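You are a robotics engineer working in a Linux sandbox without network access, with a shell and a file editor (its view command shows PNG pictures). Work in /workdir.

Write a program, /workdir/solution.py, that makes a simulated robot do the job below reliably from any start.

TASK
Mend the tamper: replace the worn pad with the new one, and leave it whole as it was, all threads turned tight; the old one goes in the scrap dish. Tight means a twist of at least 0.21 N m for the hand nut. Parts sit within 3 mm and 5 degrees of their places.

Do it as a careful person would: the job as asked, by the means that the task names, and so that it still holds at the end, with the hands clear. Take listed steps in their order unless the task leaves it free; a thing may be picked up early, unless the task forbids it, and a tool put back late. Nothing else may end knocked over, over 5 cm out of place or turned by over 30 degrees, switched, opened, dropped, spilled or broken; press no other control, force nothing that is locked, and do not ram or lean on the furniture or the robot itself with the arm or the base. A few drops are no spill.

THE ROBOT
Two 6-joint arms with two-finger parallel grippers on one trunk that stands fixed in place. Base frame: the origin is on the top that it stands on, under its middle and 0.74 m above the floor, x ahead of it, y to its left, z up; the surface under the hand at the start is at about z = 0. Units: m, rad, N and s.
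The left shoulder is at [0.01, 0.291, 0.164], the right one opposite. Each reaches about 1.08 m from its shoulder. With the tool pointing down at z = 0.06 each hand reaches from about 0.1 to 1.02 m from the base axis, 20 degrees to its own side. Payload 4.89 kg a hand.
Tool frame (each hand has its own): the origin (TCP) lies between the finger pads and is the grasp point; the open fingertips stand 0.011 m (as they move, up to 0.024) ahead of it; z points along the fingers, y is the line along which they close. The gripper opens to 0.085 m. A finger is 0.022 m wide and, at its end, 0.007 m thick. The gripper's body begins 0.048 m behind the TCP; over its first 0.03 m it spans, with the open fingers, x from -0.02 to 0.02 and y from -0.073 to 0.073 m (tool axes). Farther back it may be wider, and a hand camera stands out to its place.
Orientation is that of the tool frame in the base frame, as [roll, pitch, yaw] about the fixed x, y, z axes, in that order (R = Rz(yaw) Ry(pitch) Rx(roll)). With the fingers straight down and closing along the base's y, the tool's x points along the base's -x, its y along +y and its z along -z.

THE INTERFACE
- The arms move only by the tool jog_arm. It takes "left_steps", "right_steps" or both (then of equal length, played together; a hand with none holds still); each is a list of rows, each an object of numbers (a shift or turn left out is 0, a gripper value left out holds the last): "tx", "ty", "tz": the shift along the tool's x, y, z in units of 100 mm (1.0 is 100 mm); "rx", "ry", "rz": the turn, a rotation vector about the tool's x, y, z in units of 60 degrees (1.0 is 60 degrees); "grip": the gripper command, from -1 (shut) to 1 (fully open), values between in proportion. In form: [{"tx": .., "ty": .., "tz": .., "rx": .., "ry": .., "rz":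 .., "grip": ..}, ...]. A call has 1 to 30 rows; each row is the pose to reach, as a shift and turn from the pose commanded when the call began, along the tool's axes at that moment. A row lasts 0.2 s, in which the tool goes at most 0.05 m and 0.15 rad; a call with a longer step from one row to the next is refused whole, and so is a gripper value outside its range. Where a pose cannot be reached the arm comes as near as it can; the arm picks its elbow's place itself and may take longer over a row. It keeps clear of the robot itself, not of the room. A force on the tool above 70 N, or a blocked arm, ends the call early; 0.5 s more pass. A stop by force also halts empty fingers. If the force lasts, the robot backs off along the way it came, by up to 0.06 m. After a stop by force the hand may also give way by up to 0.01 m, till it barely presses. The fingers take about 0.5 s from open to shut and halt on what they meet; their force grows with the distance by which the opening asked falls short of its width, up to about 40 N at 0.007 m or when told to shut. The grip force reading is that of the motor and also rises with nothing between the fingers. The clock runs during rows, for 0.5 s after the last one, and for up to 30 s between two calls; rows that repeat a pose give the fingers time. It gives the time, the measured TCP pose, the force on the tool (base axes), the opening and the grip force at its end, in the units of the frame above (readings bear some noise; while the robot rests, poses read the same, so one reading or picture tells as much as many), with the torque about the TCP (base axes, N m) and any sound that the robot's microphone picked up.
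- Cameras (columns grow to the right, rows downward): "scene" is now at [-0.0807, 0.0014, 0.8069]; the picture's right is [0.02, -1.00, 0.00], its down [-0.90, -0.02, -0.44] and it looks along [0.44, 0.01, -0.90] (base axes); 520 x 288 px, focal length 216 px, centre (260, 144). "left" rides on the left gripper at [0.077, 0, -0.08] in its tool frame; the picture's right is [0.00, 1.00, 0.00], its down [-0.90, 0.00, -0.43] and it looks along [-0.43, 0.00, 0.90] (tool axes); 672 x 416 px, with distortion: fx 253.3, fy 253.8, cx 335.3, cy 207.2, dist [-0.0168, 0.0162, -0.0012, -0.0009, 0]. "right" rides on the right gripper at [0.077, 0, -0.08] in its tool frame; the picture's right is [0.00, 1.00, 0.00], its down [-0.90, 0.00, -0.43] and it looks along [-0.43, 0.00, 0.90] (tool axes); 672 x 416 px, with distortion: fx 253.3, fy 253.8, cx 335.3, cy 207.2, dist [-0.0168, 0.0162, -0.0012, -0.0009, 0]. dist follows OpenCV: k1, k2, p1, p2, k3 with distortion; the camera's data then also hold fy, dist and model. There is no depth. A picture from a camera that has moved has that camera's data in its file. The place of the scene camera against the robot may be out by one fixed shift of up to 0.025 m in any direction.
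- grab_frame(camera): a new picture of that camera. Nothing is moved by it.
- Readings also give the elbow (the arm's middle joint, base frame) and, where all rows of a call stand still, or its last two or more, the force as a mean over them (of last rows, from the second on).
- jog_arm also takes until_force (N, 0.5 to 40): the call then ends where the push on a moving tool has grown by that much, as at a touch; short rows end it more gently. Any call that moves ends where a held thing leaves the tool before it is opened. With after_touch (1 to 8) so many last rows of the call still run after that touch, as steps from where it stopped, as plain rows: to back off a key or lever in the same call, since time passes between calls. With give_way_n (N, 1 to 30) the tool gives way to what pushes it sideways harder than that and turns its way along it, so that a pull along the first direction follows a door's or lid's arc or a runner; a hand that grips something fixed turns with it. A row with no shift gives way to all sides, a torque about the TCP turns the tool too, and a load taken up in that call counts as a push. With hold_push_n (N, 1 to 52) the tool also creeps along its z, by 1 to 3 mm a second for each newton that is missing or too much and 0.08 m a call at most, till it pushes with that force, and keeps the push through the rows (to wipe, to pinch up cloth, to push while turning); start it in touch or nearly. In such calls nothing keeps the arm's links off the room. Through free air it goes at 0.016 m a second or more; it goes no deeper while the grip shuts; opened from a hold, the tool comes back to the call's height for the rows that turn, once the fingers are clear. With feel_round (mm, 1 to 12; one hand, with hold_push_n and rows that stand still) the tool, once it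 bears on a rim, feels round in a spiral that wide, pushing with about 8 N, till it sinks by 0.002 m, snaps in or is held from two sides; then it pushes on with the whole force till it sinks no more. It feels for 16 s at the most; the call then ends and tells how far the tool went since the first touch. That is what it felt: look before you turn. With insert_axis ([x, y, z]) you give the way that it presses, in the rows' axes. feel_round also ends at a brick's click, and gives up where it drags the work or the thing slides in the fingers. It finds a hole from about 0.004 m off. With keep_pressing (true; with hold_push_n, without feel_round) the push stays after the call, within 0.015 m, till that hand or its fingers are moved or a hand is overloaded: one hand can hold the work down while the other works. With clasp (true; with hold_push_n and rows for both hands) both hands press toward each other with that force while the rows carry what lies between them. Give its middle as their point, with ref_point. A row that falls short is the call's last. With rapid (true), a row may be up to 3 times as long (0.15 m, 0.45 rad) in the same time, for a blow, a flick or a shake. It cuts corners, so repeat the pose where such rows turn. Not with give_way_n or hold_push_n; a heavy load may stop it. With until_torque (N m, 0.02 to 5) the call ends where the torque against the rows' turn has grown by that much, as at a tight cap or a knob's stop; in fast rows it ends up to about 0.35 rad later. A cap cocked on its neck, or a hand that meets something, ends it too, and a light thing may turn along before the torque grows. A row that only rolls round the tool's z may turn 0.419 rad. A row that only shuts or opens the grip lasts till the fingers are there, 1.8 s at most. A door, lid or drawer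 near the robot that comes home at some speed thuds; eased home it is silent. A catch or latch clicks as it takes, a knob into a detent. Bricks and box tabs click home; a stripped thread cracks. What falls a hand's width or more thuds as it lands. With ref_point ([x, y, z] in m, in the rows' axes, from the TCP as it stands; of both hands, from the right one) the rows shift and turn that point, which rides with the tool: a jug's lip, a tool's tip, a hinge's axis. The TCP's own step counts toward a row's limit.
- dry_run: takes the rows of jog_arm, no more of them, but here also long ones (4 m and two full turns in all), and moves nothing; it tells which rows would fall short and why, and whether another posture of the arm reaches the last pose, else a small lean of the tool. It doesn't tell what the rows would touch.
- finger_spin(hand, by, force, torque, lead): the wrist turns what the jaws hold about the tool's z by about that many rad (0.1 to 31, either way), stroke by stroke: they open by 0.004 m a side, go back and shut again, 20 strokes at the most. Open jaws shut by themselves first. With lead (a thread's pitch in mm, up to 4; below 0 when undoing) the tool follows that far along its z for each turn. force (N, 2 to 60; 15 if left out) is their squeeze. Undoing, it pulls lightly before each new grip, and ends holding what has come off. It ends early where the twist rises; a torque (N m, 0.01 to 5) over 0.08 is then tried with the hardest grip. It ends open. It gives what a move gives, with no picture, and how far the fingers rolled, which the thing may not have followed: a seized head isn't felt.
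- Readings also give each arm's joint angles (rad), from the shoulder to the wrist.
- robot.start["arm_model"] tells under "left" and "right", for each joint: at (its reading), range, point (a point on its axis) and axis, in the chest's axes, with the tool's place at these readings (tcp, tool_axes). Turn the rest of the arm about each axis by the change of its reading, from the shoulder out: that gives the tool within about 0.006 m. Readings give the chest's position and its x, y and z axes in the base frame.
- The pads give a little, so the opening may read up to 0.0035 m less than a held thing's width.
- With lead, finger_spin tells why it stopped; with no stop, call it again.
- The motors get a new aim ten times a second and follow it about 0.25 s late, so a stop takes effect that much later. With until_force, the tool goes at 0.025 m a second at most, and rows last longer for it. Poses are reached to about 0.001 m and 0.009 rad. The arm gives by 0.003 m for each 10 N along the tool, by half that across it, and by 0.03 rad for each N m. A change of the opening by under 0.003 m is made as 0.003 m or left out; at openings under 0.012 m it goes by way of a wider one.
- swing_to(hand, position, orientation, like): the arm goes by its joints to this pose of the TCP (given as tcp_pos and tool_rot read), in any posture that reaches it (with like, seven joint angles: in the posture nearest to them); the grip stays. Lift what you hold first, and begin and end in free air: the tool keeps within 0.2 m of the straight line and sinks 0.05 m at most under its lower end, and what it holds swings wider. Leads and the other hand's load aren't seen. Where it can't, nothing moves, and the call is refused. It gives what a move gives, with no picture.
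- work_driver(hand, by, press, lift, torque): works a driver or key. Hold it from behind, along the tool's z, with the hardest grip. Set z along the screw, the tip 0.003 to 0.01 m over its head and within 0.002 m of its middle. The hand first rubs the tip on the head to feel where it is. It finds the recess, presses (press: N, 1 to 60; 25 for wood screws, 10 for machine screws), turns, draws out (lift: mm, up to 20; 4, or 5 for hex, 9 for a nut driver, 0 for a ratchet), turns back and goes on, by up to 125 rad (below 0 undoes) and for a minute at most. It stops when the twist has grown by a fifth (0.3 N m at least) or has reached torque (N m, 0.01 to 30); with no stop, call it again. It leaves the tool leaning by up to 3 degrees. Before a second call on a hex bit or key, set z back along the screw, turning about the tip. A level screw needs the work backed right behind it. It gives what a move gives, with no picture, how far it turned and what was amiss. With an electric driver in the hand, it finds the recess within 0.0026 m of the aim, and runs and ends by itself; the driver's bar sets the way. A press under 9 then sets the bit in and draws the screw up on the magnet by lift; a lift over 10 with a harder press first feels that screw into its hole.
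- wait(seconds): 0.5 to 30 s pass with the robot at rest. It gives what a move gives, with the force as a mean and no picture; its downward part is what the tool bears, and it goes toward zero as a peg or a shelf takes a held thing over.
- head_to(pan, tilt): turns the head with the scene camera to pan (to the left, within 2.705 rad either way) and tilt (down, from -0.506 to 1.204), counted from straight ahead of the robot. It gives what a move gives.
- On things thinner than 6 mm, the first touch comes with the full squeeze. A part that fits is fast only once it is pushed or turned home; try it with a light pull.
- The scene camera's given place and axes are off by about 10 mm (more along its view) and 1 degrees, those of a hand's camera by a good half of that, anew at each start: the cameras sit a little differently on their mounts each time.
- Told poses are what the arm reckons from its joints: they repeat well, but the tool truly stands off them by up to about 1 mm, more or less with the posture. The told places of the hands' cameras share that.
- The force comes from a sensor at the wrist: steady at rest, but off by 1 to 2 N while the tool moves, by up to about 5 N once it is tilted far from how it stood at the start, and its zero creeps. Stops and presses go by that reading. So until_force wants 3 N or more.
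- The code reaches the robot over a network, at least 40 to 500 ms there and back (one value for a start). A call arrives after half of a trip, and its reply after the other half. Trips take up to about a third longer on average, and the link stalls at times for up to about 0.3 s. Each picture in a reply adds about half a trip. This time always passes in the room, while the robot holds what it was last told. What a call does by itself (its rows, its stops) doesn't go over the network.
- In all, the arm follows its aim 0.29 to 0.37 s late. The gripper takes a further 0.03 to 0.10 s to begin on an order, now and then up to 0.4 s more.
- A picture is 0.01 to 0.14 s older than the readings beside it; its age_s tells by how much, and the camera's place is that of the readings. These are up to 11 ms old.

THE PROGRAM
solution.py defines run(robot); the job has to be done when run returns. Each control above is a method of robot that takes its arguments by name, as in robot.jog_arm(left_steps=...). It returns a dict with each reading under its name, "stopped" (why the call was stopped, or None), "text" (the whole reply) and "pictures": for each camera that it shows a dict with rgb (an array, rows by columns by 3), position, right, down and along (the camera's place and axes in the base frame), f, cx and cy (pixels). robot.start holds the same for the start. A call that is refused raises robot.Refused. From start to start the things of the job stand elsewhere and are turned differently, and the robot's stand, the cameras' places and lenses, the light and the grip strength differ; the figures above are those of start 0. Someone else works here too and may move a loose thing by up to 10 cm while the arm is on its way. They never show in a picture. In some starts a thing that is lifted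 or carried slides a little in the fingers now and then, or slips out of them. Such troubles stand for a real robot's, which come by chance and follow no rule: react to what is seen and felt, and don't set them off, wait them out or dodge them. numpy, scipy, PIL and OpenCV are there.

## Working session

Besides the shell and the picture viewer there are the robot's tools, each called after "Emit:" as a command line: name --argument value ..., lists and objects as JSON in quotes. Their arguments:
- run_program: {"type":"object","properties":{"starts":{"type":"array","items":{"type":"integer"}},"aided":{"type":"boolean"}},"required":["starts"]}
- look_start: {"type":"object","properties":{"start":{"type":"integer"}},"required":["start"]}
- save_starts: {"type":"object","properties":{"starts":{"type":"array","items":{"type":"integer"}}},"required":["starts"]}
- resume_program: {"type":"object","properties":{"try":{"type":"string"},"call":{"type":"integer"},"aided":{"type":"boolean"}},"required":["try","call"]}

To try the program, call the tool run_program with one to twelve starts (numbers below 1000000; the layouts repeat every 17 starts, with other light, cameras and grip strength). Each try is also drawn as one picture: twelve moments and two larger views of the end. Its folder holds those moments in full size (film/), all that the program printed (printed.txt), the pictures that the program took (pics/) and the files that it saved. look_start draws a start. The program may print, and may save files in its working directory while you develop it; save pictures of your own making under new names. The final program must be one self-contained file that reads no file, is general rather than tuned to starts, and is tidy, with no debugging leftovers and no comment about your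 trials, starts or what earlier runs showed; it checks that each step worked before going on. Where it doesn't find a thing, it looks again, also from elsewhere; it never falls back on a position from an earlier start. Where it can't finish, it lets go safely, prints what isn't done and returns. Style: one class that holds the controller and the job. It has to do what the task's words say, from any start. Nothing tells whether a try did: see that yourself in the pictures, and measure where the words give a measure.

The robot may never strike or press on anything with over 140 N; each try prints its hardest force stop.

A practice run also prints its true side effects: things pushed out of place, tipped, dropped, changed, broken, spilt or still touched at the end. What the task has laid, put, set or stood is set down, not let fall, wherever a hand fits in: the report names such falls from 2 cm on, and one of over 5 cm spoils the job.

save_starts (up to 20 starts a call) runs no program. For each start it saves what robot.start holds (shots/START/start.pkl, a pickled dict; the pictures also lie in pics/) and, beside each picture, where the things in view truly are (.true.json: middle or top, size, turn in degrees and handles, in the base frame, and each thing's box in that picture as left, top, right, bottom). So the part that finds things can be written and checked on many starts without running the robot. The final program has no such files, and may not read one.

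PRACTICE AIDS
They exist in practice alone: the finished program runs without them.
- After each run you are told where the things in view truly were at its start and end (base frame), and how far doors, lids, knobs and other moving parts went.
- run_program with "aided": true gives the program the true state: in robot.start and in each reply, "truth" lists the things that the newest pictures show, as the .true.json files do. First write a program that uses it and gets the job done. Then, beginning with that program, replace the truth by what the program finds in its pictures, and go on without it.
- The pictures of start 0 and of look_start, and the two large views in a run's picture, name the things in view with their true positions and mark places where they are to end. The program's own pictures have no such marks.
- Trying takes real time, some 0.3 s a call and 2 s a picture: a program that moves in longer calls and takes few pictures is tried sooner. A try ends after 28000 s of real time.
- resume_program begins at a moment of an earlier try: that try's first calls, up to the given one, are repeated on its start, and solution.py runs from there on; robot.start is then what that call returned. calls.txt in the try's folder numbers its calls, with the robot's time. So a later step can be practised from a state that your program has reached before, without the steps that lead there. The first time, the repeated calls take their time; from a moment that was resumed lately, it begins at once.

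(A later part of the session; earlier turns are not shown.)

Emit:
run_program --starts '[107,108,109,110,111,112,113,114,115,116,117,118]' --aided false

```text
start 107: the program ran to its end; ended at 1047 s after 516 calls; force stops 0; side effects: none; picture: runs/022_start107/film.png
truly, at the start (base frame, m): setting plate middle [0.334, 0.064, 0.059], turned -102.0 degrees; pad middle [0.351, 0.147, 0.046], turned -102.0 degrees; pad middle [0.34, 0.092, 0.046], turned -102.0 degrees; pad middle [0.339, 0.287, 0.031], turned -51.0 degrees; pad middle [0.317, -0.018, 0.046], turned -102.0 degrees; guide bar middle [0.334, 0.064, 0.058], turned -102.0 degrees; top bar middle [0.334, 0.064, 0.095], turned -102.0 degrees; spacer middle [0.362, 0.197, 0.076], turned -102.0 degrees; hand nut middle [0.362, 0.197, 0.11], turned -102.0 degrees; hand nut middle [0.307, -0.068, 0.11], turned -102.0 degrees; worn pad middle [0.329, 0.037, 0.046], turned -102.0 degrees; scrap dish top [0.33, -0.231, 0.004], turned -57.0 degrees; tamper leaflet middle [0.6, -0.014, 0.133], turned -78.0 degrees; scrap dish middle [0.33, -0.231, 0.013], turned -57.0 degrees
truly, at the end (base frame, m): setting plate middle [0.332, 0.065, 0.059], turned -102.0 degrees; pad middle [0.349, 0.147, 0.046], turned -102.0 degrees; pad middle [0.338, 0.092, 0.046], turned -102.0 degrees; pad middle [0.326, 0.038, 0.046], turned -123.0 degrees; pad middle [0.315, -0.017, 0.046], turned -102.0 degrees; guide bar middle [0.332, 0.064, 0.058], turned -102.0 degrees; top bar middle [0.332, 0.065, 0.095], turned -102.0 degrees; spacer middle [0.36, 0.196, 0.076], turned -131.0 degrees; hand nut middle [0.36, 0.197, 0.11], turned -62.0 degrees; hand nut middle [0.305, -0.067, 0.11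], turned -32.0 degrees; worn pad middle [0.331, -0.23, 0.035], turned -146.0 degrees; scrap dish top [0.33, -0.231, 0.004], turned -57.0 degrees
The tamper is mended.

start 108: the program ran to its end; ended at 975 s after 525 calls; force stops 0; side effects: none; picture: runs/022_start108/film.png
truly, at the start (base frame, m): setting plate middle [0.278, 0.18, 0.059], turned -55.0 degrees; pad middle [0.23, 0.249, 0.046], turned -55.0 degrees; pad middle [0.262, 0.203, 0.046], turned -55.0 degrees; pad middle [0.2, 0.447, 0.031], turned 5.0 degrees; pad middle [0.326, 0.111, 0.046], turned -55.0 degrees; guide bar middle [0.278, 0.18, 0.058], turned -55.0 degrees; top bar middle [0.278, 0.18, 0.095], turned -55.0 degrees; hand nut middle [0.201, 0.291, 0.11], turned -55.0 degrees; hand nut middle [0.355, 0.069, 0.11], turned -55.0 degrees; worn pad middle [0.294, 0.157, 0.046], turned -55.0 degrees; scrap dish top [0.121, -0.188, 0.004], turned -105.0 degrees; tamper leaflet middle [0.585, 0.047, 0.133], turned -94.0 degrees
truly, at the end (base frame, m): setting plate middle [0.278, 0.179, 0.059], turned -55.0 degrees; pad middle [0.23, 0.248, 0.046], turned -55.0 degrees; pad middle [0.262, 0.202, 0.046], turned -55.0 degrees; pad middle [0.293, 0.157, 0.046], turned -22.0 degrees; pad middle [0.325, 0.11, 0.046], turned -55.0 degrees; guide bar middle [0.278, 0.179, 0.058], turned -55.0 degrees; top bar middle [0.278, 0.18, 0.095], turned -55.0 degrees; hand nut middle [0.201, 0.29, 0.11], turned -17.0 degrees; hand nut middle [0.354, 0.068, 0.11], turned 111.0 degrees; worn pad middle [0.122, -0.186, 0.035], turned -74.0 degrees; scrap dish top [0.121, -0.188, 0.004], turned -105.0 degrees
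The tamper is mended.

start 109: the program ran to its end; ended at 1026 s after 545 calls; force stops 0; side effects: none; picture: runs/022_start109/film.png
truly, at the start (base frame, m): setting plate middle [0.278, 0.042, 0.059], turned -126.0 degrees; pad middle [0.328, 0.11, 0.046], turned -126.0 degrees; pad middle [0.295, 0.064, 0.046], turned -126.0 degrees; pad middle [0.222, 0.291, 0.031], turned -103.0 degrees; pad middle [0.228, -0.026, 0.046], turned -126.0 degrees; guide bar middle [0.278, 0.042, 0.058], turned -126.0 degrees; top bar middle [0.278, 0.042, 0.095], turned -126.0 degrees; spacer middle [0.358, 0.151, 0.076], turned -126.0 degrees; hand nut middle [0.358, 0.151, 0.11], turned -126.0 degrees; hand nut middle [0.198, -0.067, 0.11], turned -126.0 degrees; worn pad middle [0.262, 0.019, 0.046], turned -126.0 degrees; scrap dish top [0.243, -0.215, 0.004], turned -77.0 degrees; tamper leaflet middle [0.579, -0.03, 0.133], turned -73.0 degrees; scrap dish middle [0.243, -0.215, 0.013], turned -77.0 degrees
truly, at the end (base frame, m): setting plate middle [0.278, 0.042, 0.059], turned -126.0 degrees; pad middle [0.327, 0.11, 0.046], turned -126.0 degrees; pad middle [0.294, 0.066, 0.046], turned -126.0 degrees; pad middle [0.261, 0.02, 0.046], turned -137.0 degrees; pad middle [0.229, -0.025, 0.046], turned -126.0 degrees; guide bar middle [0.278, 0.043, 0.058], turned -126.0 degrees; top bar middle [0.278, 0.042, 0.095], turned -126.0 degrees; spacer middle [0.357, 0.151, 0.076], turned -138.0 degrees; hand nut middle [0.357, 0.152, 0.11], turned 24.0 degrees; hand nut middle [0.198, -0.067, 0.11], turned -146.0 degrees; worn pad middle [0.244, -0.216, 0.035], turned -167.0 degrees; scrap dish top [0.243, -0.215, 0.004], turned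 -77.0 degrees
Setback at 573 s: the fingers met something on their way to the guide bar
The tamper is mended.

start 110: the program ran to its end; ended at 1079 s after 610 calls; force stops 0; side effects: none; picture: runs/022_start110/film.png
truly, at the start (base frame, m): setting plate middle [0.262, 0.09, 0.059], turned -163.0 degrees; pad middle [0.342, 0.115, 0.046], turned -163.0 degrees; guide bar middle [0.262, 0.09, 0.058], turned -163.0 degrees; top bar middle [0.262, 0.09, 0.095], turned -163.0 degrees; spacer middle [0.391, 0.13, 0.076], turned -163.0 degrees; hand nut middle [0.391, 0.13, 0.11], turned -163.0 degrees; hand nut middle [0.133, 0.051, 0.11], turned -163.0 degrees; scrap dish top [0.223, -0.179, 0.004], turned -114.0 degrees; tamper leaflet middle [0.603, 0.14, 0.133], turned -81.0 degrees; guide bushes carton middle [0.695, 0.57, 0.03], turned -86.0 degrees
truly, at the end (base frame, m): setting plate middle [0.262, 0.089, 0.059], turned -163.0 degrees; pad middle [0.342, 0.114, 0.046], turned -163.0 degrees; pad middle [0.289, 0.098, 0.046], turned -163.0 degrees; pad middle [0.235, 0.081, 0.046], turned -121.0 degrees; pad middle [0.181, 0.065, 0.046], turned -163.0 degrees; guide bar middle [0.262, 0.09, 0.058], turned -163.0 degrees; top bar middle [0.261, 0.089, 0.095], turned -163.0 degrees; spacer middle [0.39, 0.13, 0.076], turned 167.0 degrees; spacer middle [0.132, 0.05, 0.076], turned -163.0 degrees; hand nut middle [0.391, 0.129, 0.11], turned -96.0 degrees; hand nut middle [0.133, 0.05, 0.11], turned 56.0 degrees; worn pad middle [0.224, -0.18, 0.035], turned 156.0 degrees; scrap dish top [0.223, -0.179, 0.004], turned -114.0 degrees
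Setback at 913 s: no way to set the hand nut down
The tamper is mended.

start 111: the program ran to its end; ended at 1071 s after 590 calls; force stops 0; side effects: none; picture: runs/022_start111/film.png
truly, at the start (base frame, m): setting plate middle [0.249, -0.04, 0.059], turned -26.0 degrees; pad middle [0.305, 0.108, 0.031], turned 91.0 degrees; guide bar middle [0.249, -0.04, 0.058], turned -26.0 degrees; top bar middle [0.249, -0.04, 0.095], turned -26.0 degrees; hand nut middle [0.128, 0.019, 0.11], turned -26.0 degrees; hand nut middle [0.371, -0.098, 0.11], turned -26.0 degrees; tamper leaflet middle [0.601, -0.151, 0.133], turned -109.0 degrees; scrap dish middle [0.251, -0.349, 0.013], turned -94.0 degrees
truly, at the end (base frame, m): setting plate middle [0.249, -0.039, 0.059], turned -25.0 degrees; pad middle [0.174, -0.003, 0.046], turned -25.0 degrees; guide bar middle [0.25, -0.039, 0.058], turned -25.0 degrees; top bar middle [0.25, -0.039, 0.095], turned -25.0 degrees; spacer middle [0.128, 0.019, 0.076], turned -53.0 degrees; hand nut middle [0.128, 0.019, 0.11], turned -24.0 degrees; hand nut middle [0.371, -0.097, 0.11], turned 141.0 degrees; worn pad middle [0.252, -0.348, 0.035], turned -34.0 degrees; scrap dish top [0.251, -0.349, 0.004], turned -94.0 degrees
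Setback at 714 s: the spacer slipped out of the fingers
The tamper is mended.

start 112: the program ran to its end; ended at 1170 s after 585 calls; force stops 0; side effects: none; picture: runs/022_start112/film.png
truly, at the start (base frame, m): setting plate middle [0.389, 0.162, 0.059], turned -80.0 degrees; pad middle [0.374, 0.245, 0.046], turned -80.0 degrees; pad middle [0.384, 0.189, 0.046], turned -80.0 degrees; pad middle [0.188, 0.074, 0.031], turned -142.0 degrees; pad middle [0.403, 0.079, 0.046], turned -80.0 degrees; guide bar middle [0.389, 0.162, 0.058], turned -80.0 degrees; top bar middle [0.389, 0.162, 0.095], turned -80.0 degrees; hand nut middle [0.366, 0.295, 0.11], turned -80.0 degrees; hand nut middle [0.412, 0.029, 0.11], turned -80.0 degrees; worn pad middle [0.393, 0.134, 0.046], turned -80.0 degrees; scrap dish top [0.193, -0.201, 0.004], turned -58.0 degrees; guide bushes carton middle [0.695, 0.62, 0.03], turned -86.0 degrees; tamper leaflet middle [0.592, 0.122, 0.133], turned -95.0 degrees
truly, at the end (base frame, m): setting plate middle [0.387, 0.161, 0.059], turned -80.0 degrees; pad middle [0.373, 0.244, 0.046], turned -80.0 degrees; pad middle [0.382, 0.189, 0.046], turned -80.0 degrees; pad middle [0.391, 0.134, 0.046], turned -163.0 degrees; pad middle [0.401, 0.079, 0.046], turned -80.0 degrees; guide bar middle [0.386, 0.162, 0.058], turned -80.0 degrees; top bar middle [0.387, 0.162, 0.095], turned -81.0 degrees; spacer middle [0.364, 0.294, 0.076], turned -111.0 degrees; hand nut middle [0.364, 0.295, 0.11], turned 117.0 degrees; hand nut middle [0.409, 0.028, 0.11], turned 55.0 degrees; worn pad middle [0.193, -0.2, 0.035], turned -118.0 degrees; scrap dish top [0.193, -0.201, 0.004], turned -58.0 degrees
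Setback at 464 s: the spacer slipped out of the fingers
Setback at 923 s: the hand nut slipped out of the fingers
Setback at 1003 s: the hand nut has to be stood on the table first
The tamper is mended.

start 113: the program ran to its end; ended at 975 s after 532 calls; force stops 0; side effects: none; picture: runs/022_start113/film.png
truly, at the start (base frame, m): setting plate middle [0.259, 0.113, 0.059], turned -112.0 degrees; pad middle [0.291, 0.191, 0.046], turned -112.0 degrees; pad middle [0.27, 0.139, 0.046], turned -112.0 degrees; pad middle [0.247, 0.326, 0.031], turned -111.0 degrees; pad middle [0.228, 0.035, 0.046], turned -112.0 degrees; guide bar middle [0.259, 0.113, 0.058], turned -112.0 degrees; top bar middle [0.259, 0.113, 0.095], turned -112.0 degrees; hand nut middle [0.31, 0.238, 0.11], turned -112.0 degrees; hand nut middle [0.208, -0.012, 0.11], turned -112.0 degrees; worn pad middle [0.249, 0.087, 0.046], turned -112.0 degrees; scrap dish top [0.206, -0.167, 0.004], turned -97.0 degrees; tamper leaflet middle [0.571, 0.161, 0.133], turned -93.0 degrees
truly, at the end (base frame, m): setting plate middle [0.258, 0.114, 0.059], turned -112.0 degrees; pad middle [0.29, 0.191, 0.046], turned -112.0 degrees; pad middle [0.269, 0.14, 0.046], turned -112.0 degrees; pad middle [0.248, 0.088, 0.046], turned -133.0 degrees; pad middle [0.227, 0.036, 0.046], turned -112.0 degrees; guide bar middle [0.259, 0.114, 0.058], turned -112.0 degrees; top bar middle [0.258, 0.114, 0.095], turned -112.0 degrees; spacer middle [0.309, 0.238, 0.076], turned 158.0 degrees; hand nut middle [0.309, 0.239, 0.11], turned 161.0 degrees; hand nut middle [0.208, -0.011, 0.11], turned 171.0 degrees; worn pad middle [0.207, -0.167, 0.035], turned -126.0 degrees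; scrap dish top [0.206, -0.167, 0.004], turned -97.0 degrees
The tamper is mended.

start 114: the program ran to its end; ended at 1063 s after 531 calls; force stops 0; side effects: none; picture: runs/022_start114/film.png
truly, at the start (base frame, m): setting plate middle [0.402, 0.114, 0.059], turned -73.0 degrees; pad middle [0.378, 0.195, 0.046], turned -73.0 degrees; pad middle [0.394, 0.141, 0.046], turned -73.0 degrees; pad middle [0.426, 0.034, 0.046], turned -73.0 degrees; guide bar middle [0.402, 0.114, 0.058], turned -73.0 degrees; top bar middle [0.402, 0.114, 0.095], turned -73.0 degrees; hand nut middle [0.364, 0.244, 0.11], turned -73.0 degrees; hand nut middle [0.441, -0.015, 0.11], turned -73.0 degrees; worn pad middle [0.41, 0.087, 0.046], turned -73.0 degrees; scrap dish top [0.217, 0.155, 0.004], turned 92.0 degrees; tamper leaflet middle [0.624, 0.203, 0.133], turned -87.0 degrees; guide bushes carton middle [0.695, 0.62, 0.03], turned -86.0 degrees
truly, at the end (base frame, m): setting plate middle [0.402, 0.114, 0.059], turned -74.0 degrees; pad middle [0.378, 0.195, 0.046], turned -74.0 degrees; pad middle [0.394, 0.141, 0.046], turned -74.0 degrees; pad middle [0.41, 0.088, 0.046], turned -79.0 degrees; pad middle [0.425, 0.034, 0.046], turned -74.0 degrees; guide bar middle [0.402, 0.114, 0.058], turned -74.0 degrees; top bar middle [0.402, 0.114, 0.095], turned -74.0 degrees; hand nut middle [0.364, 0.244, 0.11], turned 34.0 degrees; hand nut middle [0.44, -0.015, 0.11], turned 123.0 degrees; worn pad middle [0.218, 0.155, 0.035], turned -59.0 degrees; scrap dish top [0.217, 0.155, 0.004], turned 92.0 degrees
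Setback at 754 s: the fingers did not close on the top bar
The tamper is mended.

start 115: the program ran to its end; ended at 970 s after 499 calls; force stops 0; side effects: none; picture: runs/022_start115/film.png
truly, at the start (base frame, m): setting plate middle [0.197, 0.059, 0.059], turned -87.0 degrees; pad middle [0.193, 0.143, 0.046], turned -87.0 degrees; pad middle [0.195, 0.087, 0.046], turned -87.0 degrees; pad middle [0.383, 0.362, 0.031], turned -167.0 degrees; pad middle [0.2, -0.025, 0.046], turned -87.0 degrees; guide bar middle [0.197, 0.059, 0.058], turned -87.0 degrees; top bar middle [0.197, 0.059, 0.095], turned -87.0 degrees; hand nut middle [0.19, 0.194, 0.11], turned -87.0 degrees; hand nut middle [0.203, -0.076, 0.11], turned -87.0 degrees; worn pad middle [0.198, 0.031, 0.046], turned -87.0 degrees; scrap dish top [0.392, -0.11, 0.004], turned 47.0 degrees; tamper leaflet middle [0.664, 0.057, 0.133], turned -89.0 degrees; scrap dish middle [0.392, -0.11, 0.013], turned 47.0 degrees
truly, at the end (base frame, m): setting plate middle [0.196, 0.059, 0.059], turned -87.0 degrees; pad middle [0.192, 0.143, 0.046], turned -87.0 degrees; pad middle [0.195, 0.087, 0.046], turned -87.0 degrees; pad middle [0.197, 0.032, 0.046], turned 106.0 degrees; pad middle [0.2, -0.025, 0.046], turned -87.0 degrees; guide bar middle [0.196, 0.059, 0.058], turned -87.0 degrees; top bar middle [0.196, 0.058, 0.095], turned -87.0 degrees; hand nut middle [0.19, 0.194, 0.11], turned -117.0 degrees; hand nut middle [0.202, -0.076, 0.11], turned -160.0 degrees; worn pad middle [0.391, -0.11, 0.035], turned -132.0 degrees; scrap dish top [0.392, -0.11, 0.004], turned 47.0 degrees
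The tamper is mended.

start 116: the program ran to its end; ended at 1009 s after 507 calls; force stops 0; side effects: none; picture: runs/022_start116/film.png
truly, at the start (base frame, m): setting plate middle [0.229, 0.066, 0.059], turned -74.0 degrees; pad middle [0.206, 0.147, 0.046], turned -74.0 degrees; pad middle [0.221, 0.093, 0.046], turned -74.0 degrees; pad middle [0.421, 0.253, 0.031], turned -118.0 degrees; pad middle [0.252, -0.015, 0.046], turned -74.0 degrees; guide bar middle [0.229, 0.066, 0.058], turned -74.0 degrees; top bar middle [0.229, 0.066, 0.095], turned -74.0 degrees; hand nut middle [0.192, 0.196, 0.11], turned -74.0 degrees; hand nut middle [0.266, -0.064, 0.11], turned -74.0 degrees; worn pad middle [0.236, 0.039, 0.046], turned -74.0 degrees; scrap dish top [0.349, -0.208, 0.004], turned -119.0 degrees; tamper leaflet middle [0.622, 0.151, 0.133], turned -82.0 degrees; scrap dish middle [0.349, -0.208, 0.013], turned -119.0 degrees
truly, at the end (base frame, m): setting plate middle [0.228, 0.066, 0.059], turned -74.0 degrees; pad middle [0.205, 0.146, 0.046], turned -74.0 degrees; pad middle [0.22, 0.093, 0.046], turned -74.0 degrees; pad middle [0.235, 0.039, 0.046], turned -162.0 degrees; pad middle [0.251, -0.015, 0.046], turned -74.0 degrees; guide bar middle [0.228, 0.066, 0.058], turned -74.0 degrees; top bar middle [0.228, 0.066, 0.095], turned -74.0 degrees; hand nut middle [0.191, 0.195, 0.11], turned 168.0 degrees; hand nut middle [0.265, -0.064, 0.11], turned 141.0 degrees; worn pad middle [0.349, -0.207, 0.035], turned -119.0 degrees; scrap dish top [0.349, -0.208, 0.004], turned -119.0 degrees
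The tamper is mended.

start 117: the program ran to its end; ended at 942 s after 515 calls; force stops 0; side effects: none; picture: runs/022_start117/film.png
truly, at the start (base frame, m): setting plate middle [0.263, 0.018, 0.059], turned -130.0 degrees; pad middle [0.317, 0.082, 0.046], turned -130.0 degrees; pad middle [0.271, 0.246, 0.031], turned -53.0 degrees; guide bar middle [0.263, 0.018, 0.058], turned -130.0 degrees; top bar middle [0.263, 0.018, 0.095], turned -130.0 degrees; hand nut middle [0.35, 0.12, 0.11], turned -130.0 degrees; hand nut middle [0.175, -0.085, 0.11], turned -130.0 degrees; scrap dish top [0.238, -0.269, 0.004], turned -79.0 degrees; tamper leaflet middle [0.576, 0.036, 0.133], turned -106.0 degrees
truly, at the end (base frame, m): setting plate middle [0.262, 0.018, 0.059], turned -130.0 degrees; pad middle [0.245, -0.003, 0.046], turned -61.0 degrees; guide bar middle [0.262, 0.018, 0.058], turned -130.0 degrees; top bar middle [0.262, 0.018, 0.095], turned -131.0 degrees; hand nut middle [0.35, 0.121, 0.11], turned -87.0 degrees; hand nut middle [0.175, -0.085, 0.11], turned 63.0 degrees; worn pad middle [0.239, -0.27, 0.035], turned -139.0 degrees; scrap dish top [0.238, -0.269, 0.004], turned -79.0 degrees
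The tamper is mended.

start 118: the program ran to its end; ended at 1179 s after 526 calls; force stops 0; side effects: none; picture: runs/022_start118/film.png
truly, at the start (base frame, m): setting plate middle [0.218, 0.095, 0.059], turned -85.0 degrees; pad middle [0.211, 0.178, 0.046], turned -85.0 degrees; pad middle [0.216, 0.123, 0.046], turned -85.0 degrees; pad middle [0.358, 0.065, 0.031], turned 3.0 degrees; pad middle [0.226, 0.011, 0.046], turned -85.0 degrees; guide bar middle [0.218, 0.095, 0.058], turned -85.0 degrees; top bar middle [0.218, 0.095, 0.095], turned -85.0 degrees; hand nut middle [0.206, 0.229, 0.11], turned -85.0 degrees; hand nut middle [0.23, -0.04, 0.11], turned -85.0 degrees; worn pad middle [0.221, 0.067, 0.046], turned -85.0 degrees; scrap dish top [0.185, -0.243, 0.004], turned -75.0 degrees; tamper leaflet middle [0.595, -0.036, 0.133], turned -91.0 degrees
truly, at the end (base frame, m): setting plate middle [0.218, 0.094, 0.059], turned -85.0 degrees; pad middle [0.21, 0.178, 0.046], turned -85.0 degrees; pad middle [0.215, 0.122, 0.046], turned -85.0 degrees; pad middle [0.219, 0.067, 0.046], turned 40.0 degrees; pad middle [0.225, 0.01, 0.046], turned -85.0 degrees; guide bar middle [0.218, 0.094, 0.058], turned -85.0 degrees; top bar middle [0.218, 0.094, 0.095], turned -85.0 degrees; spacer middle [0.206, 0.229, 0.076], turned -114.0 degrees; spacer middle [0.229, -0.04, 0.076], turned -54.0 degrees; hand nut middle [0.206, 0.229, 0.11], turned -40.0 degrees; hand nut middle [0.229, -0.04, 0.11], turned 110.0 degrees; worn pad middle [0.18, -0.218, 0.035], turned -164.0 degrees; scrap dish top [0.185, -0.243, 0.004], turned -75.0 degrees
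The tamper is mended.
```

```bash
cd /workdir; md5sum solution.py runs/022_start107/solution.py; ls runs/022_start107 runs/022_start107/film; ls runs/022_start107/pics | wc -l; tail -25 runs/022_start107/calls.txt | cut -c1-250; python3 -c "
from PIL import Image; print(Image.open('runs/022_start107/film.png').size)"
```

```text
613f677bae731c2a90920c47512a0756  solution.py
613f677bae731c2a90920c47512a0756  runs/022_start107/solution.py
runs/022_start107:
calls.txt
film
film.png
pics
printed.txt
solution.py

runs/022_start107/film:
00_0s.png
01_45s.png
02_94s.png
03_141s.png
04_187s.png
05_262s.png
06_324s.png
07_452s.png
08_564s.png
09_777s.png
10_912s.png
11_1047s.png
150
492 994.2 s jog_arm
493 998.1 s jog_arm
494 999.4 s jog_arm
495 1003.4 s jog_arm
496 1005.0 s jog_arm
497 1008.9 s jog_arm
498 1010.2 s jog_arm
499 1015.3 s jog_arm
500 1017.5 s jog_arm
501 1018.8 s jog_arm
502 1021.7 s jog_arm
503 1023.0 s jog_arm
504 1027.5 s jog_arm
505 1028.8 s jog_arm
506 1030.0 s jog_arm
507 1031.3 s jog_arm
508 1032.5 s jog_arm
509 1033.8 s jog_arm
510 1035.0 s jog_arm
511 1036.3 s jog_arm
512 1037.5 s jog_arm
513 1038.8 s jog_arm
514 1040.1 s jog_arm
515 1045.6 s jog_arm
516 1046.7 s jog_arm
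(1280, 1000)
```

View /workdir/runs/022_start112/film.png

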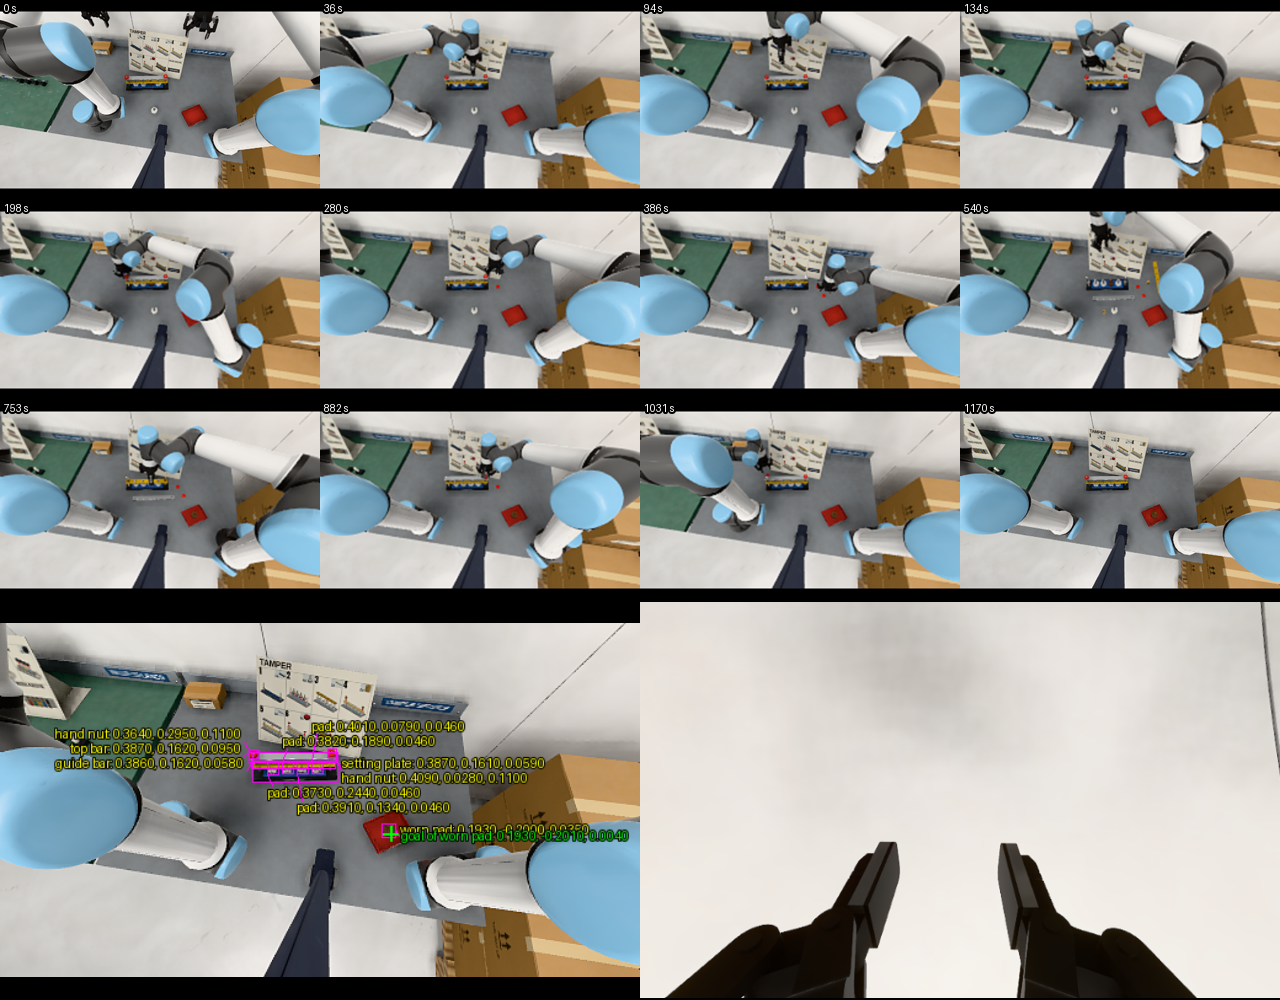

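```bash
cd /workdir && ls runs/022_start107/pics | tail -22 | tr '\n' ' '; python3 - <<'E'
import glob,json,numpy as np
from PIL import Image, ImageDraw
# for each try: a view with the spacers on (top bar carried in) and the last high view
for name,back in (('a',None),):
    ims=[]
    for k in range(107,119):
        P=sorted(glob.glob(f'runs/022_start{k}/pics/*.png'))
        P=[p for p in P if 'scene' not in p]
        for i in (-6,-2):
            im=Image.open(P[i]).convert('RGB').rotate(180); ImageDraw.Draw(im).text((3,3),f'{k} {P[i].split("/")[-1]}',fill=(0,255,0)); ims.append(im)
    for half in (0,1):
        part=ims[half*12:half*12+12]; w,h=part[0].size; W=Image.new('RGB',(w*3,h*4))
        order=[0,2,4,1,3,5,6,8,10,7,9,11]
        for i,j in enumerate(order): W.paste(part[j],(i%3*w,i//3*h))
        W.save(f'v/end{half}.png')
E
```

```text
417_left.json 417_left.png 424_left.json 424_left.png 426_left.json 426_left.png 437_left.json 437_left.png 439_left.json 439_left.png 447_left.json 447_left.png 449_left.json 449_left.png 507_left.json 507_left.png 509_left.json 509_left.png 518_left.json 518_left.png 520_left.json 520_left.png 
```

View /workdir/v/end0.png

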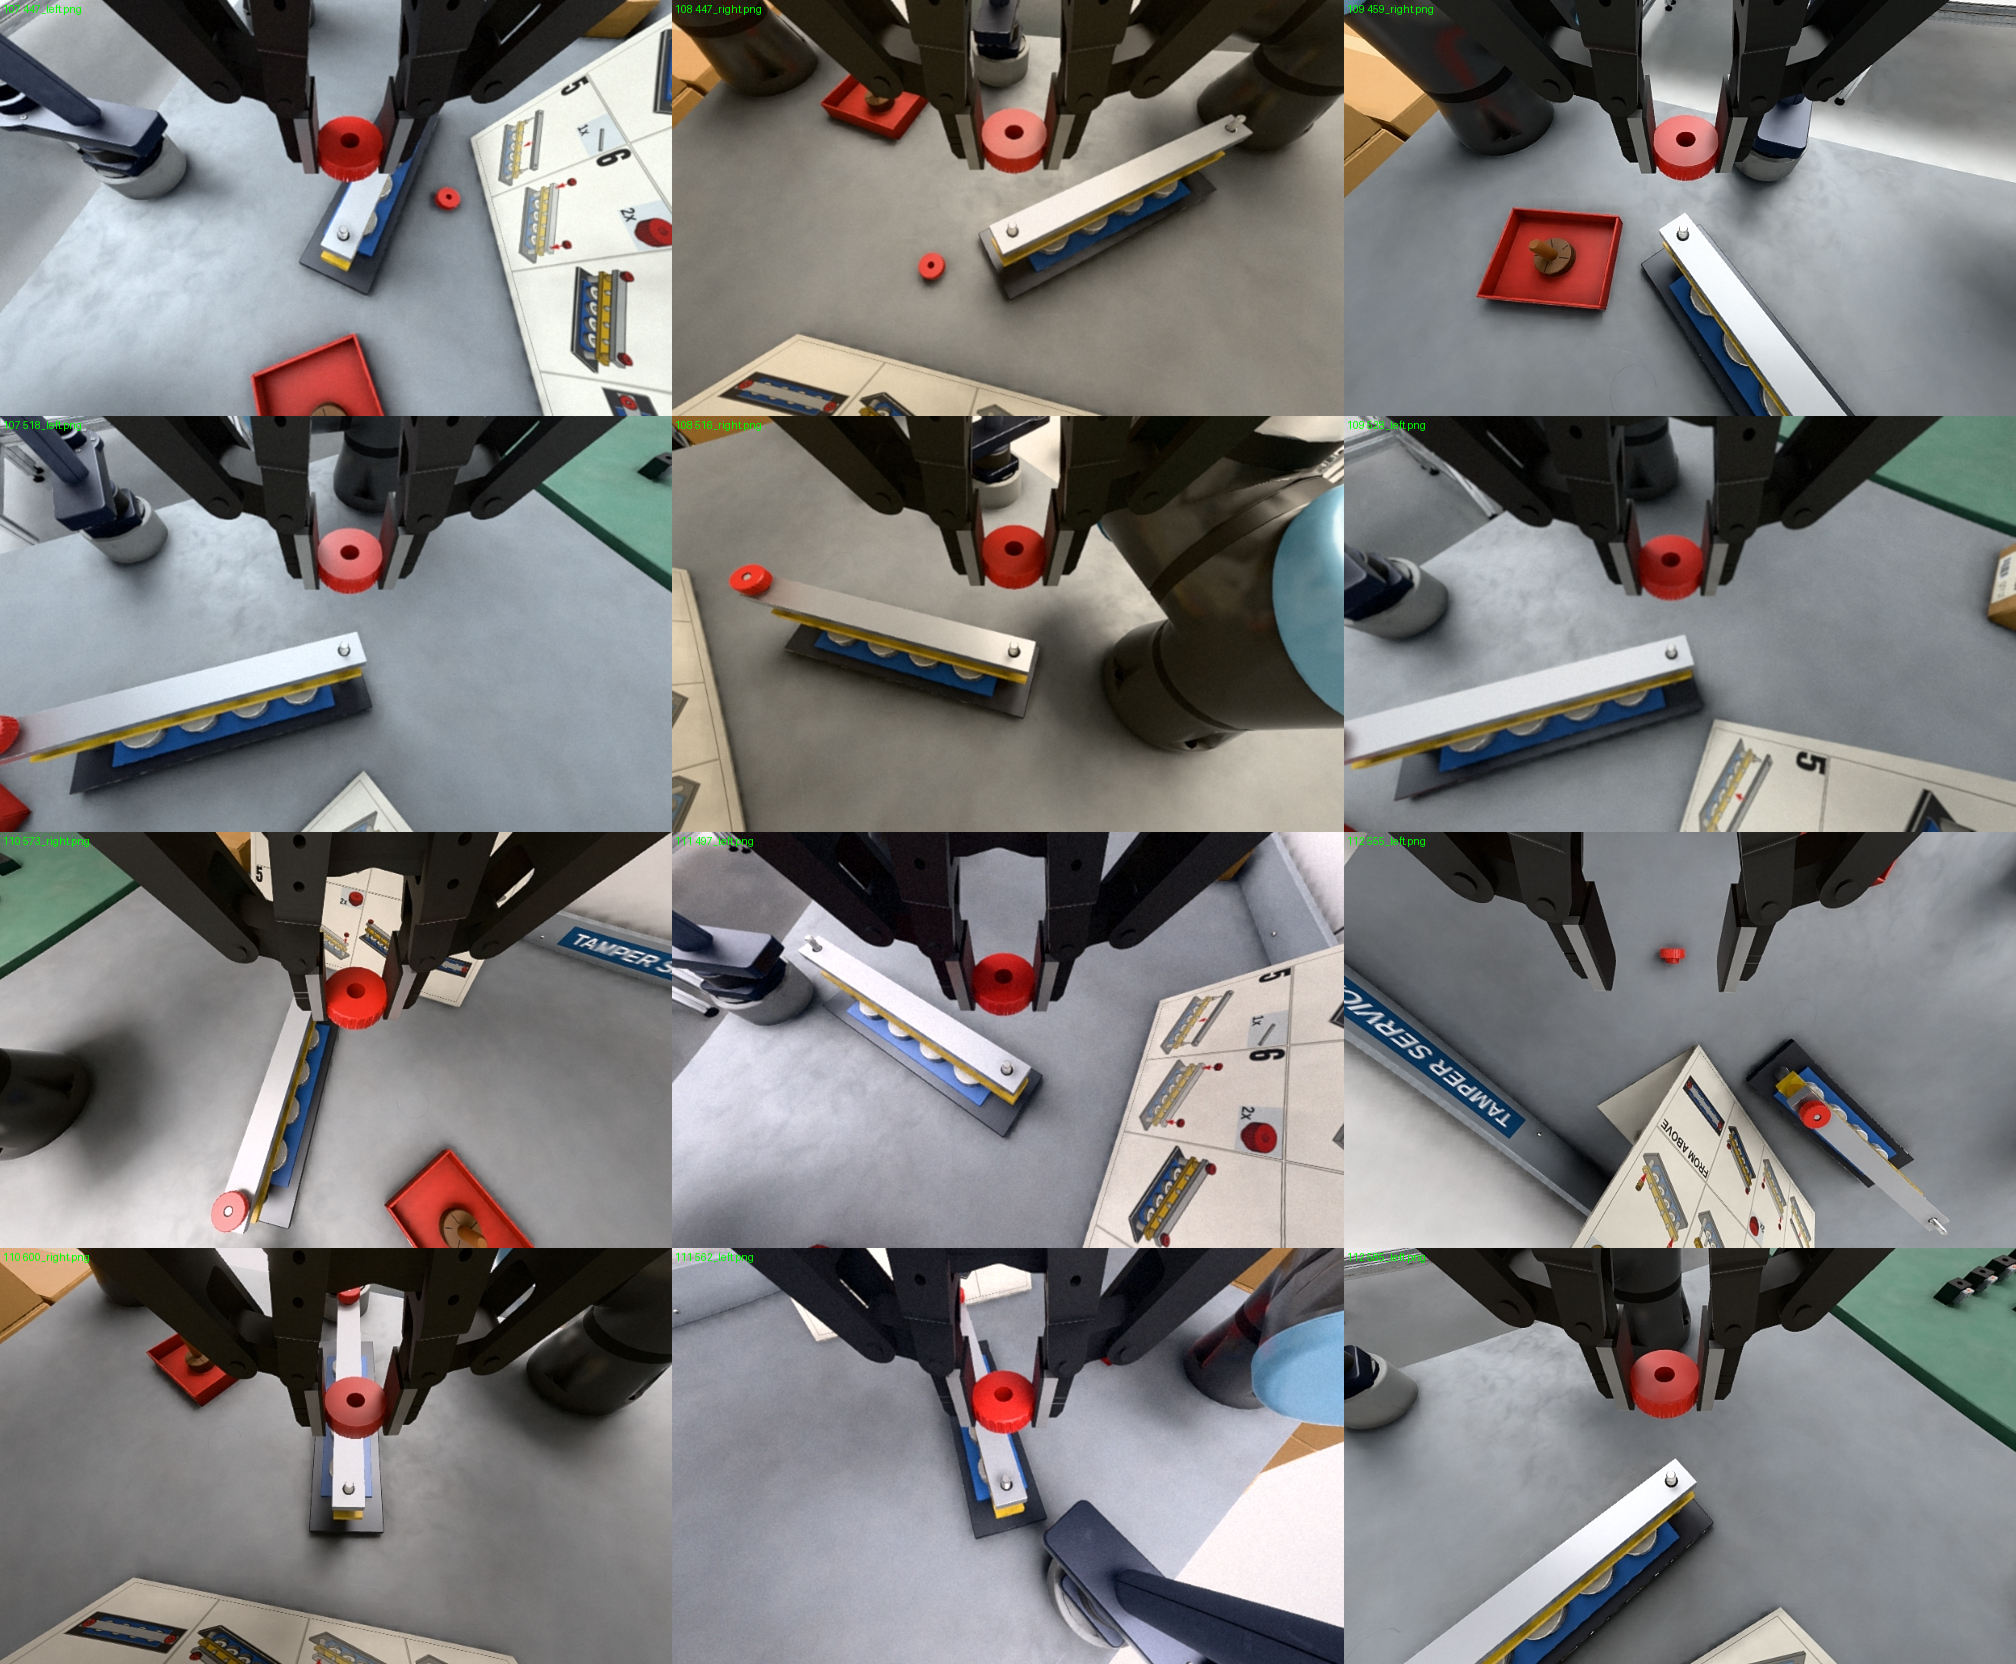

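View /workdir/v/end1.png

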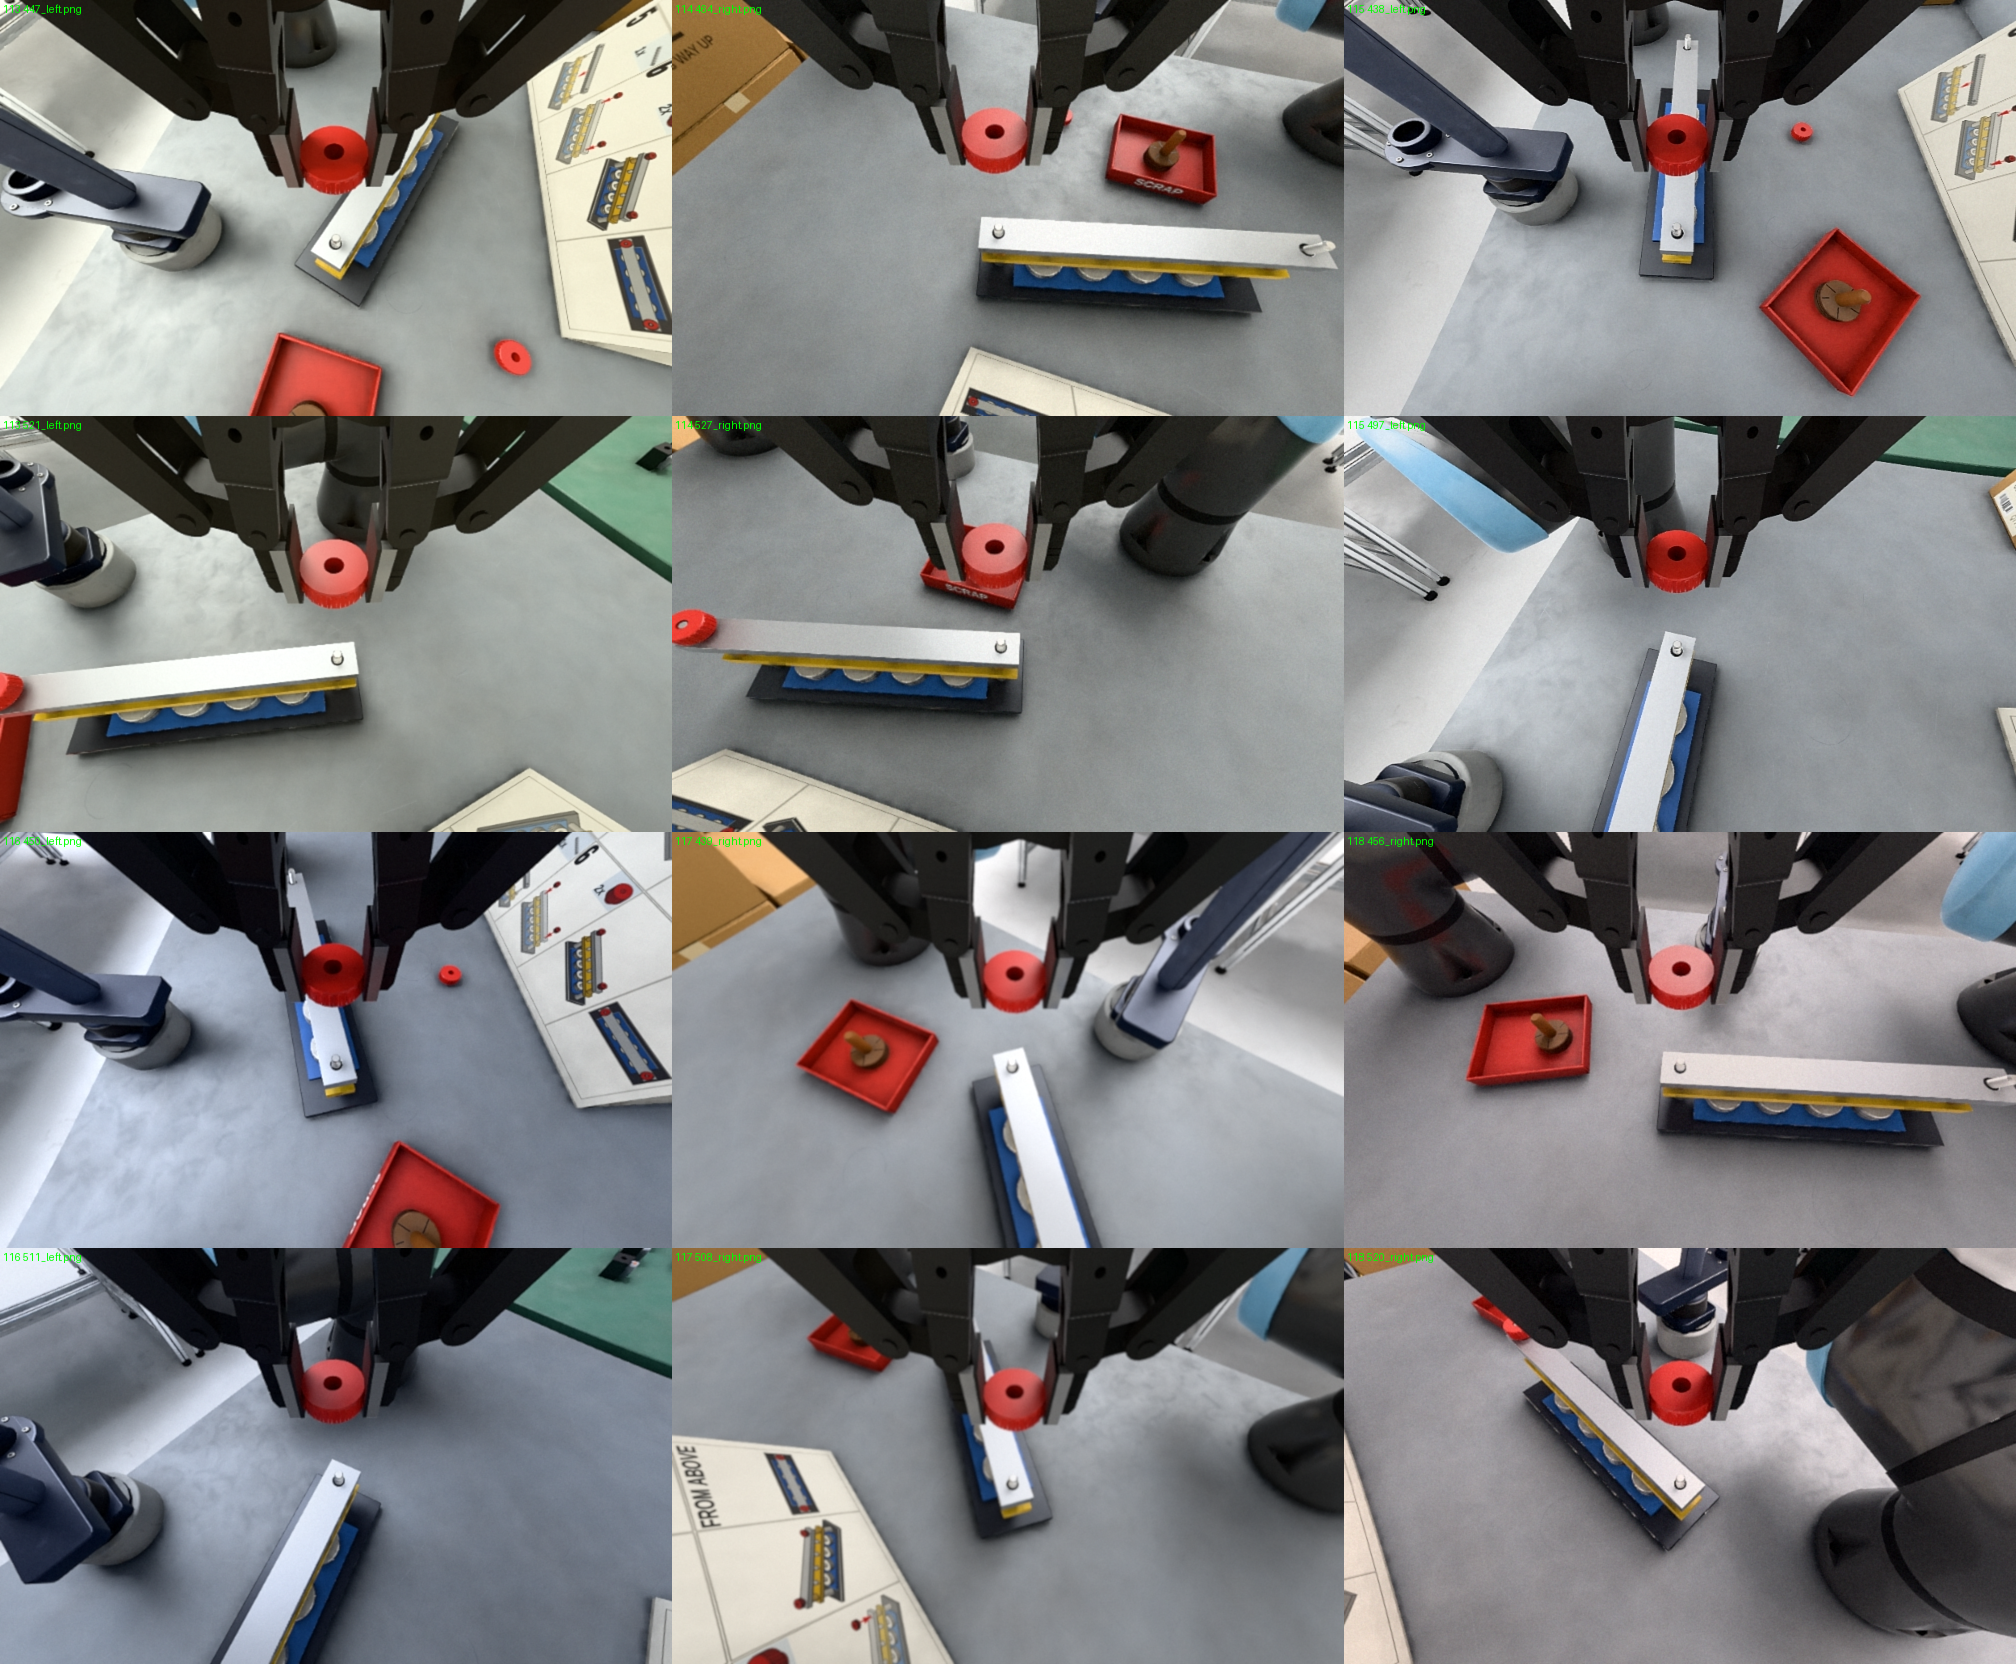

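```bash
cd /workdir && cat runs/022_start109/pics/$(ls runs/022_start109/pics | grep json | sed -n 30p) | head -c 600; echo; python3 - <<'E'
import glob,json,numpy as np
from PIL import Image, ImageDraw
ims=[]
for k in range(107,119):
    P=[p for p in sorted(glob.glob(f'runs/022_start{k}/pics/*.png')) if 'scene' not in p]
    print(k,len(P),[p.split('/')[-1][:3] for p in P[-26:]])
E
for k in 109 110 111 112 114; do cat runs/022_start$k/printed.txt; done; grep -n "grab_frame" runs/022_start109/calls.txt | awk '$2>500 && $2<660' | tr '\n' ';'; echo; grep -n "grab_frame" runs/022_start114/calls.txt | awk '$2>700 && $2<860' | tr '\n' ';'
```

```text
{"position": [0.2338, -0.0205, 0.2423], "right": [-0.805, 0.5934, -0.0055], "down": [0.5321, 0.7259, 0.436], "along": [0.2627, 0.3481, -0.8999], "f": 253.3, "cx": 335.3, "cy": 207.2, "fy": 253.8, "dist": [-0.0168, 0.0162, -0.0012, -0.0009, 0], "model": "radial", "age_s": 0.049}
107 74 ['330', '332', '346', '348', '356', '358', '371', '373', '380', '382', '392', '394', '401', '403', '415', '417', '424', '426', '437', '439', '447', '449', '507', '509', '518', '520']
108 74 ['327', '329', '342', '344', '351', '353', '364', '366', '373', '375', '387', '389', '398', '400', '412', '414', '423', '425', '436', '438', '447', '449', '505', '507', '516', '518']
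109 73 ['346', '349', '354', '356', '363', '365', '377', '379', '388', '390', '402', '404', '411', '413', '426', '428', '437', '439', '450', '452', '459', '461', '519', '521', '528', '530']
110 88 ['432', '434', '441', '443', '451', '453', '464', '466', '535', '537', '544', '546', '549', '552', '555', '558', '561', '564', '567', '569', '573', '576', '587', '589', '600', '602']
111 76 ['380', '382', '392', '394', '404', '406', '416', '418', '428', '430', '443', '445', '452', '454', '464', '466', '473', '475', '485', '488', '497', '499', '553', '555', '562', '565']
112 85 ['403', '414', '417', '425', '427', '438', '440', '447', '449', '457', '459', '469', '471', '520', '522', '536', '539', '542', '545', '548', '555', '557', '574', '576', '585', '587']
113 72 ['330', '332', '345', '347', '354', '356', '366', '368', '377', '379', '392', '394', '403', '406', '415', '417', '426', '428', '437', '439', '447', '449', '511', '513', '521', '524']
114 78 ['356', '358', '370', '372', '380', '382', '393', '395', '404', '406', '417', '419', '427', '431', '435', '437', '444', '446', '454', '457', '464', '466', '517', '519', '527', '529']
115 74 ['327', '329', '340', '342', '349', '351', '361', '363', '370', '372', '382', '384', '393', '395', '407', '409', '416', '418', '428', '430', '438', '440', '488', '490', '497', '499']
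116 74 ['337', '339', '352', '354', '361', '363', '373', '375', '384', '386', '397', '399', '408', '411', '420', '422', '429', '431', '440', '442', '450', '452', '501', '504', '511', '513']
117 69 ['313', '315', '329', '331', '340', '342', '354', '356', '365', '367', '381', '383', '392', '395', '404', '406', '416', '418', '427', '429', '439', '441', '498', '500', '508', '510']
118 74 ['335', '337', '352', '354', '364', '366', '377', '379', '389', '391', '401', '403', '412', '414', '424', '426', '434', '436', '446', '448', '456', '458', '511', '513', '520', '523']
Setback at 573 s: the fingers met something on their way to the guide bar
The tamper is mended.
Setback at 913 s: no way to set the hand nut down
The tamper is mended.
Setback at 714 s: the spacer slipped out of the fingers
The tamper is mended.
Setback at 464 s: the spacer slipped out of the fingers
Setback at 923 s: the hand nut slipped out of the fingers
Setback at 1003 s: the hand nut has to be stood on the table first
The tamper is mended.
Setback at 754 s: the fingers did not close on the top bar
The tamper is mended.
263:263 500.8 s grab_frame;265:265 502.7 s grab_frame;270:270 513.8 s grab_frame;274:274 518.9 s grab_frame;276:276 520.9 s grab_frame;283:283 533.1 s grab_frame;285:285 534.7 s grab_frame;297:297 566.5 s grab_frame;299:299 568.5 s grab_frame;306:306 582.5 s grab_frame;309:309 584.6 s grab_frame;313:313 592.2 s grab_frame;315:315 594.2 s grab_frame;322:322 605.8 s grab_frame;324:324 607.4 s grab_frame;335:335 630.9 s grab_frame;337:337 632.9 s grab_frame;346:346 646.5 s grab_frame;348:348 648.1 s grab_frame;
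352:352 701.5 s grab_frame;361:361 717.9 s grab_frame;363:363 719.7 s grab_frame;373:373 745.4 s grab_frame;375:375 747.6 s grab_frame;383:383 764.2 s grab_frame;386:386 766.6 s grab_frame;390:390 774.5 s grab_frame;392:392 776.7 s grab_frame;399:399 790.1 s grab_frame;401:401 791.9 s grab_frame;409:409 806.7 s grab_frame;411:411 808.9 s grab_frame;418:418 824.4 s grab_frame;420:420 826.2 s grab_frame;
```

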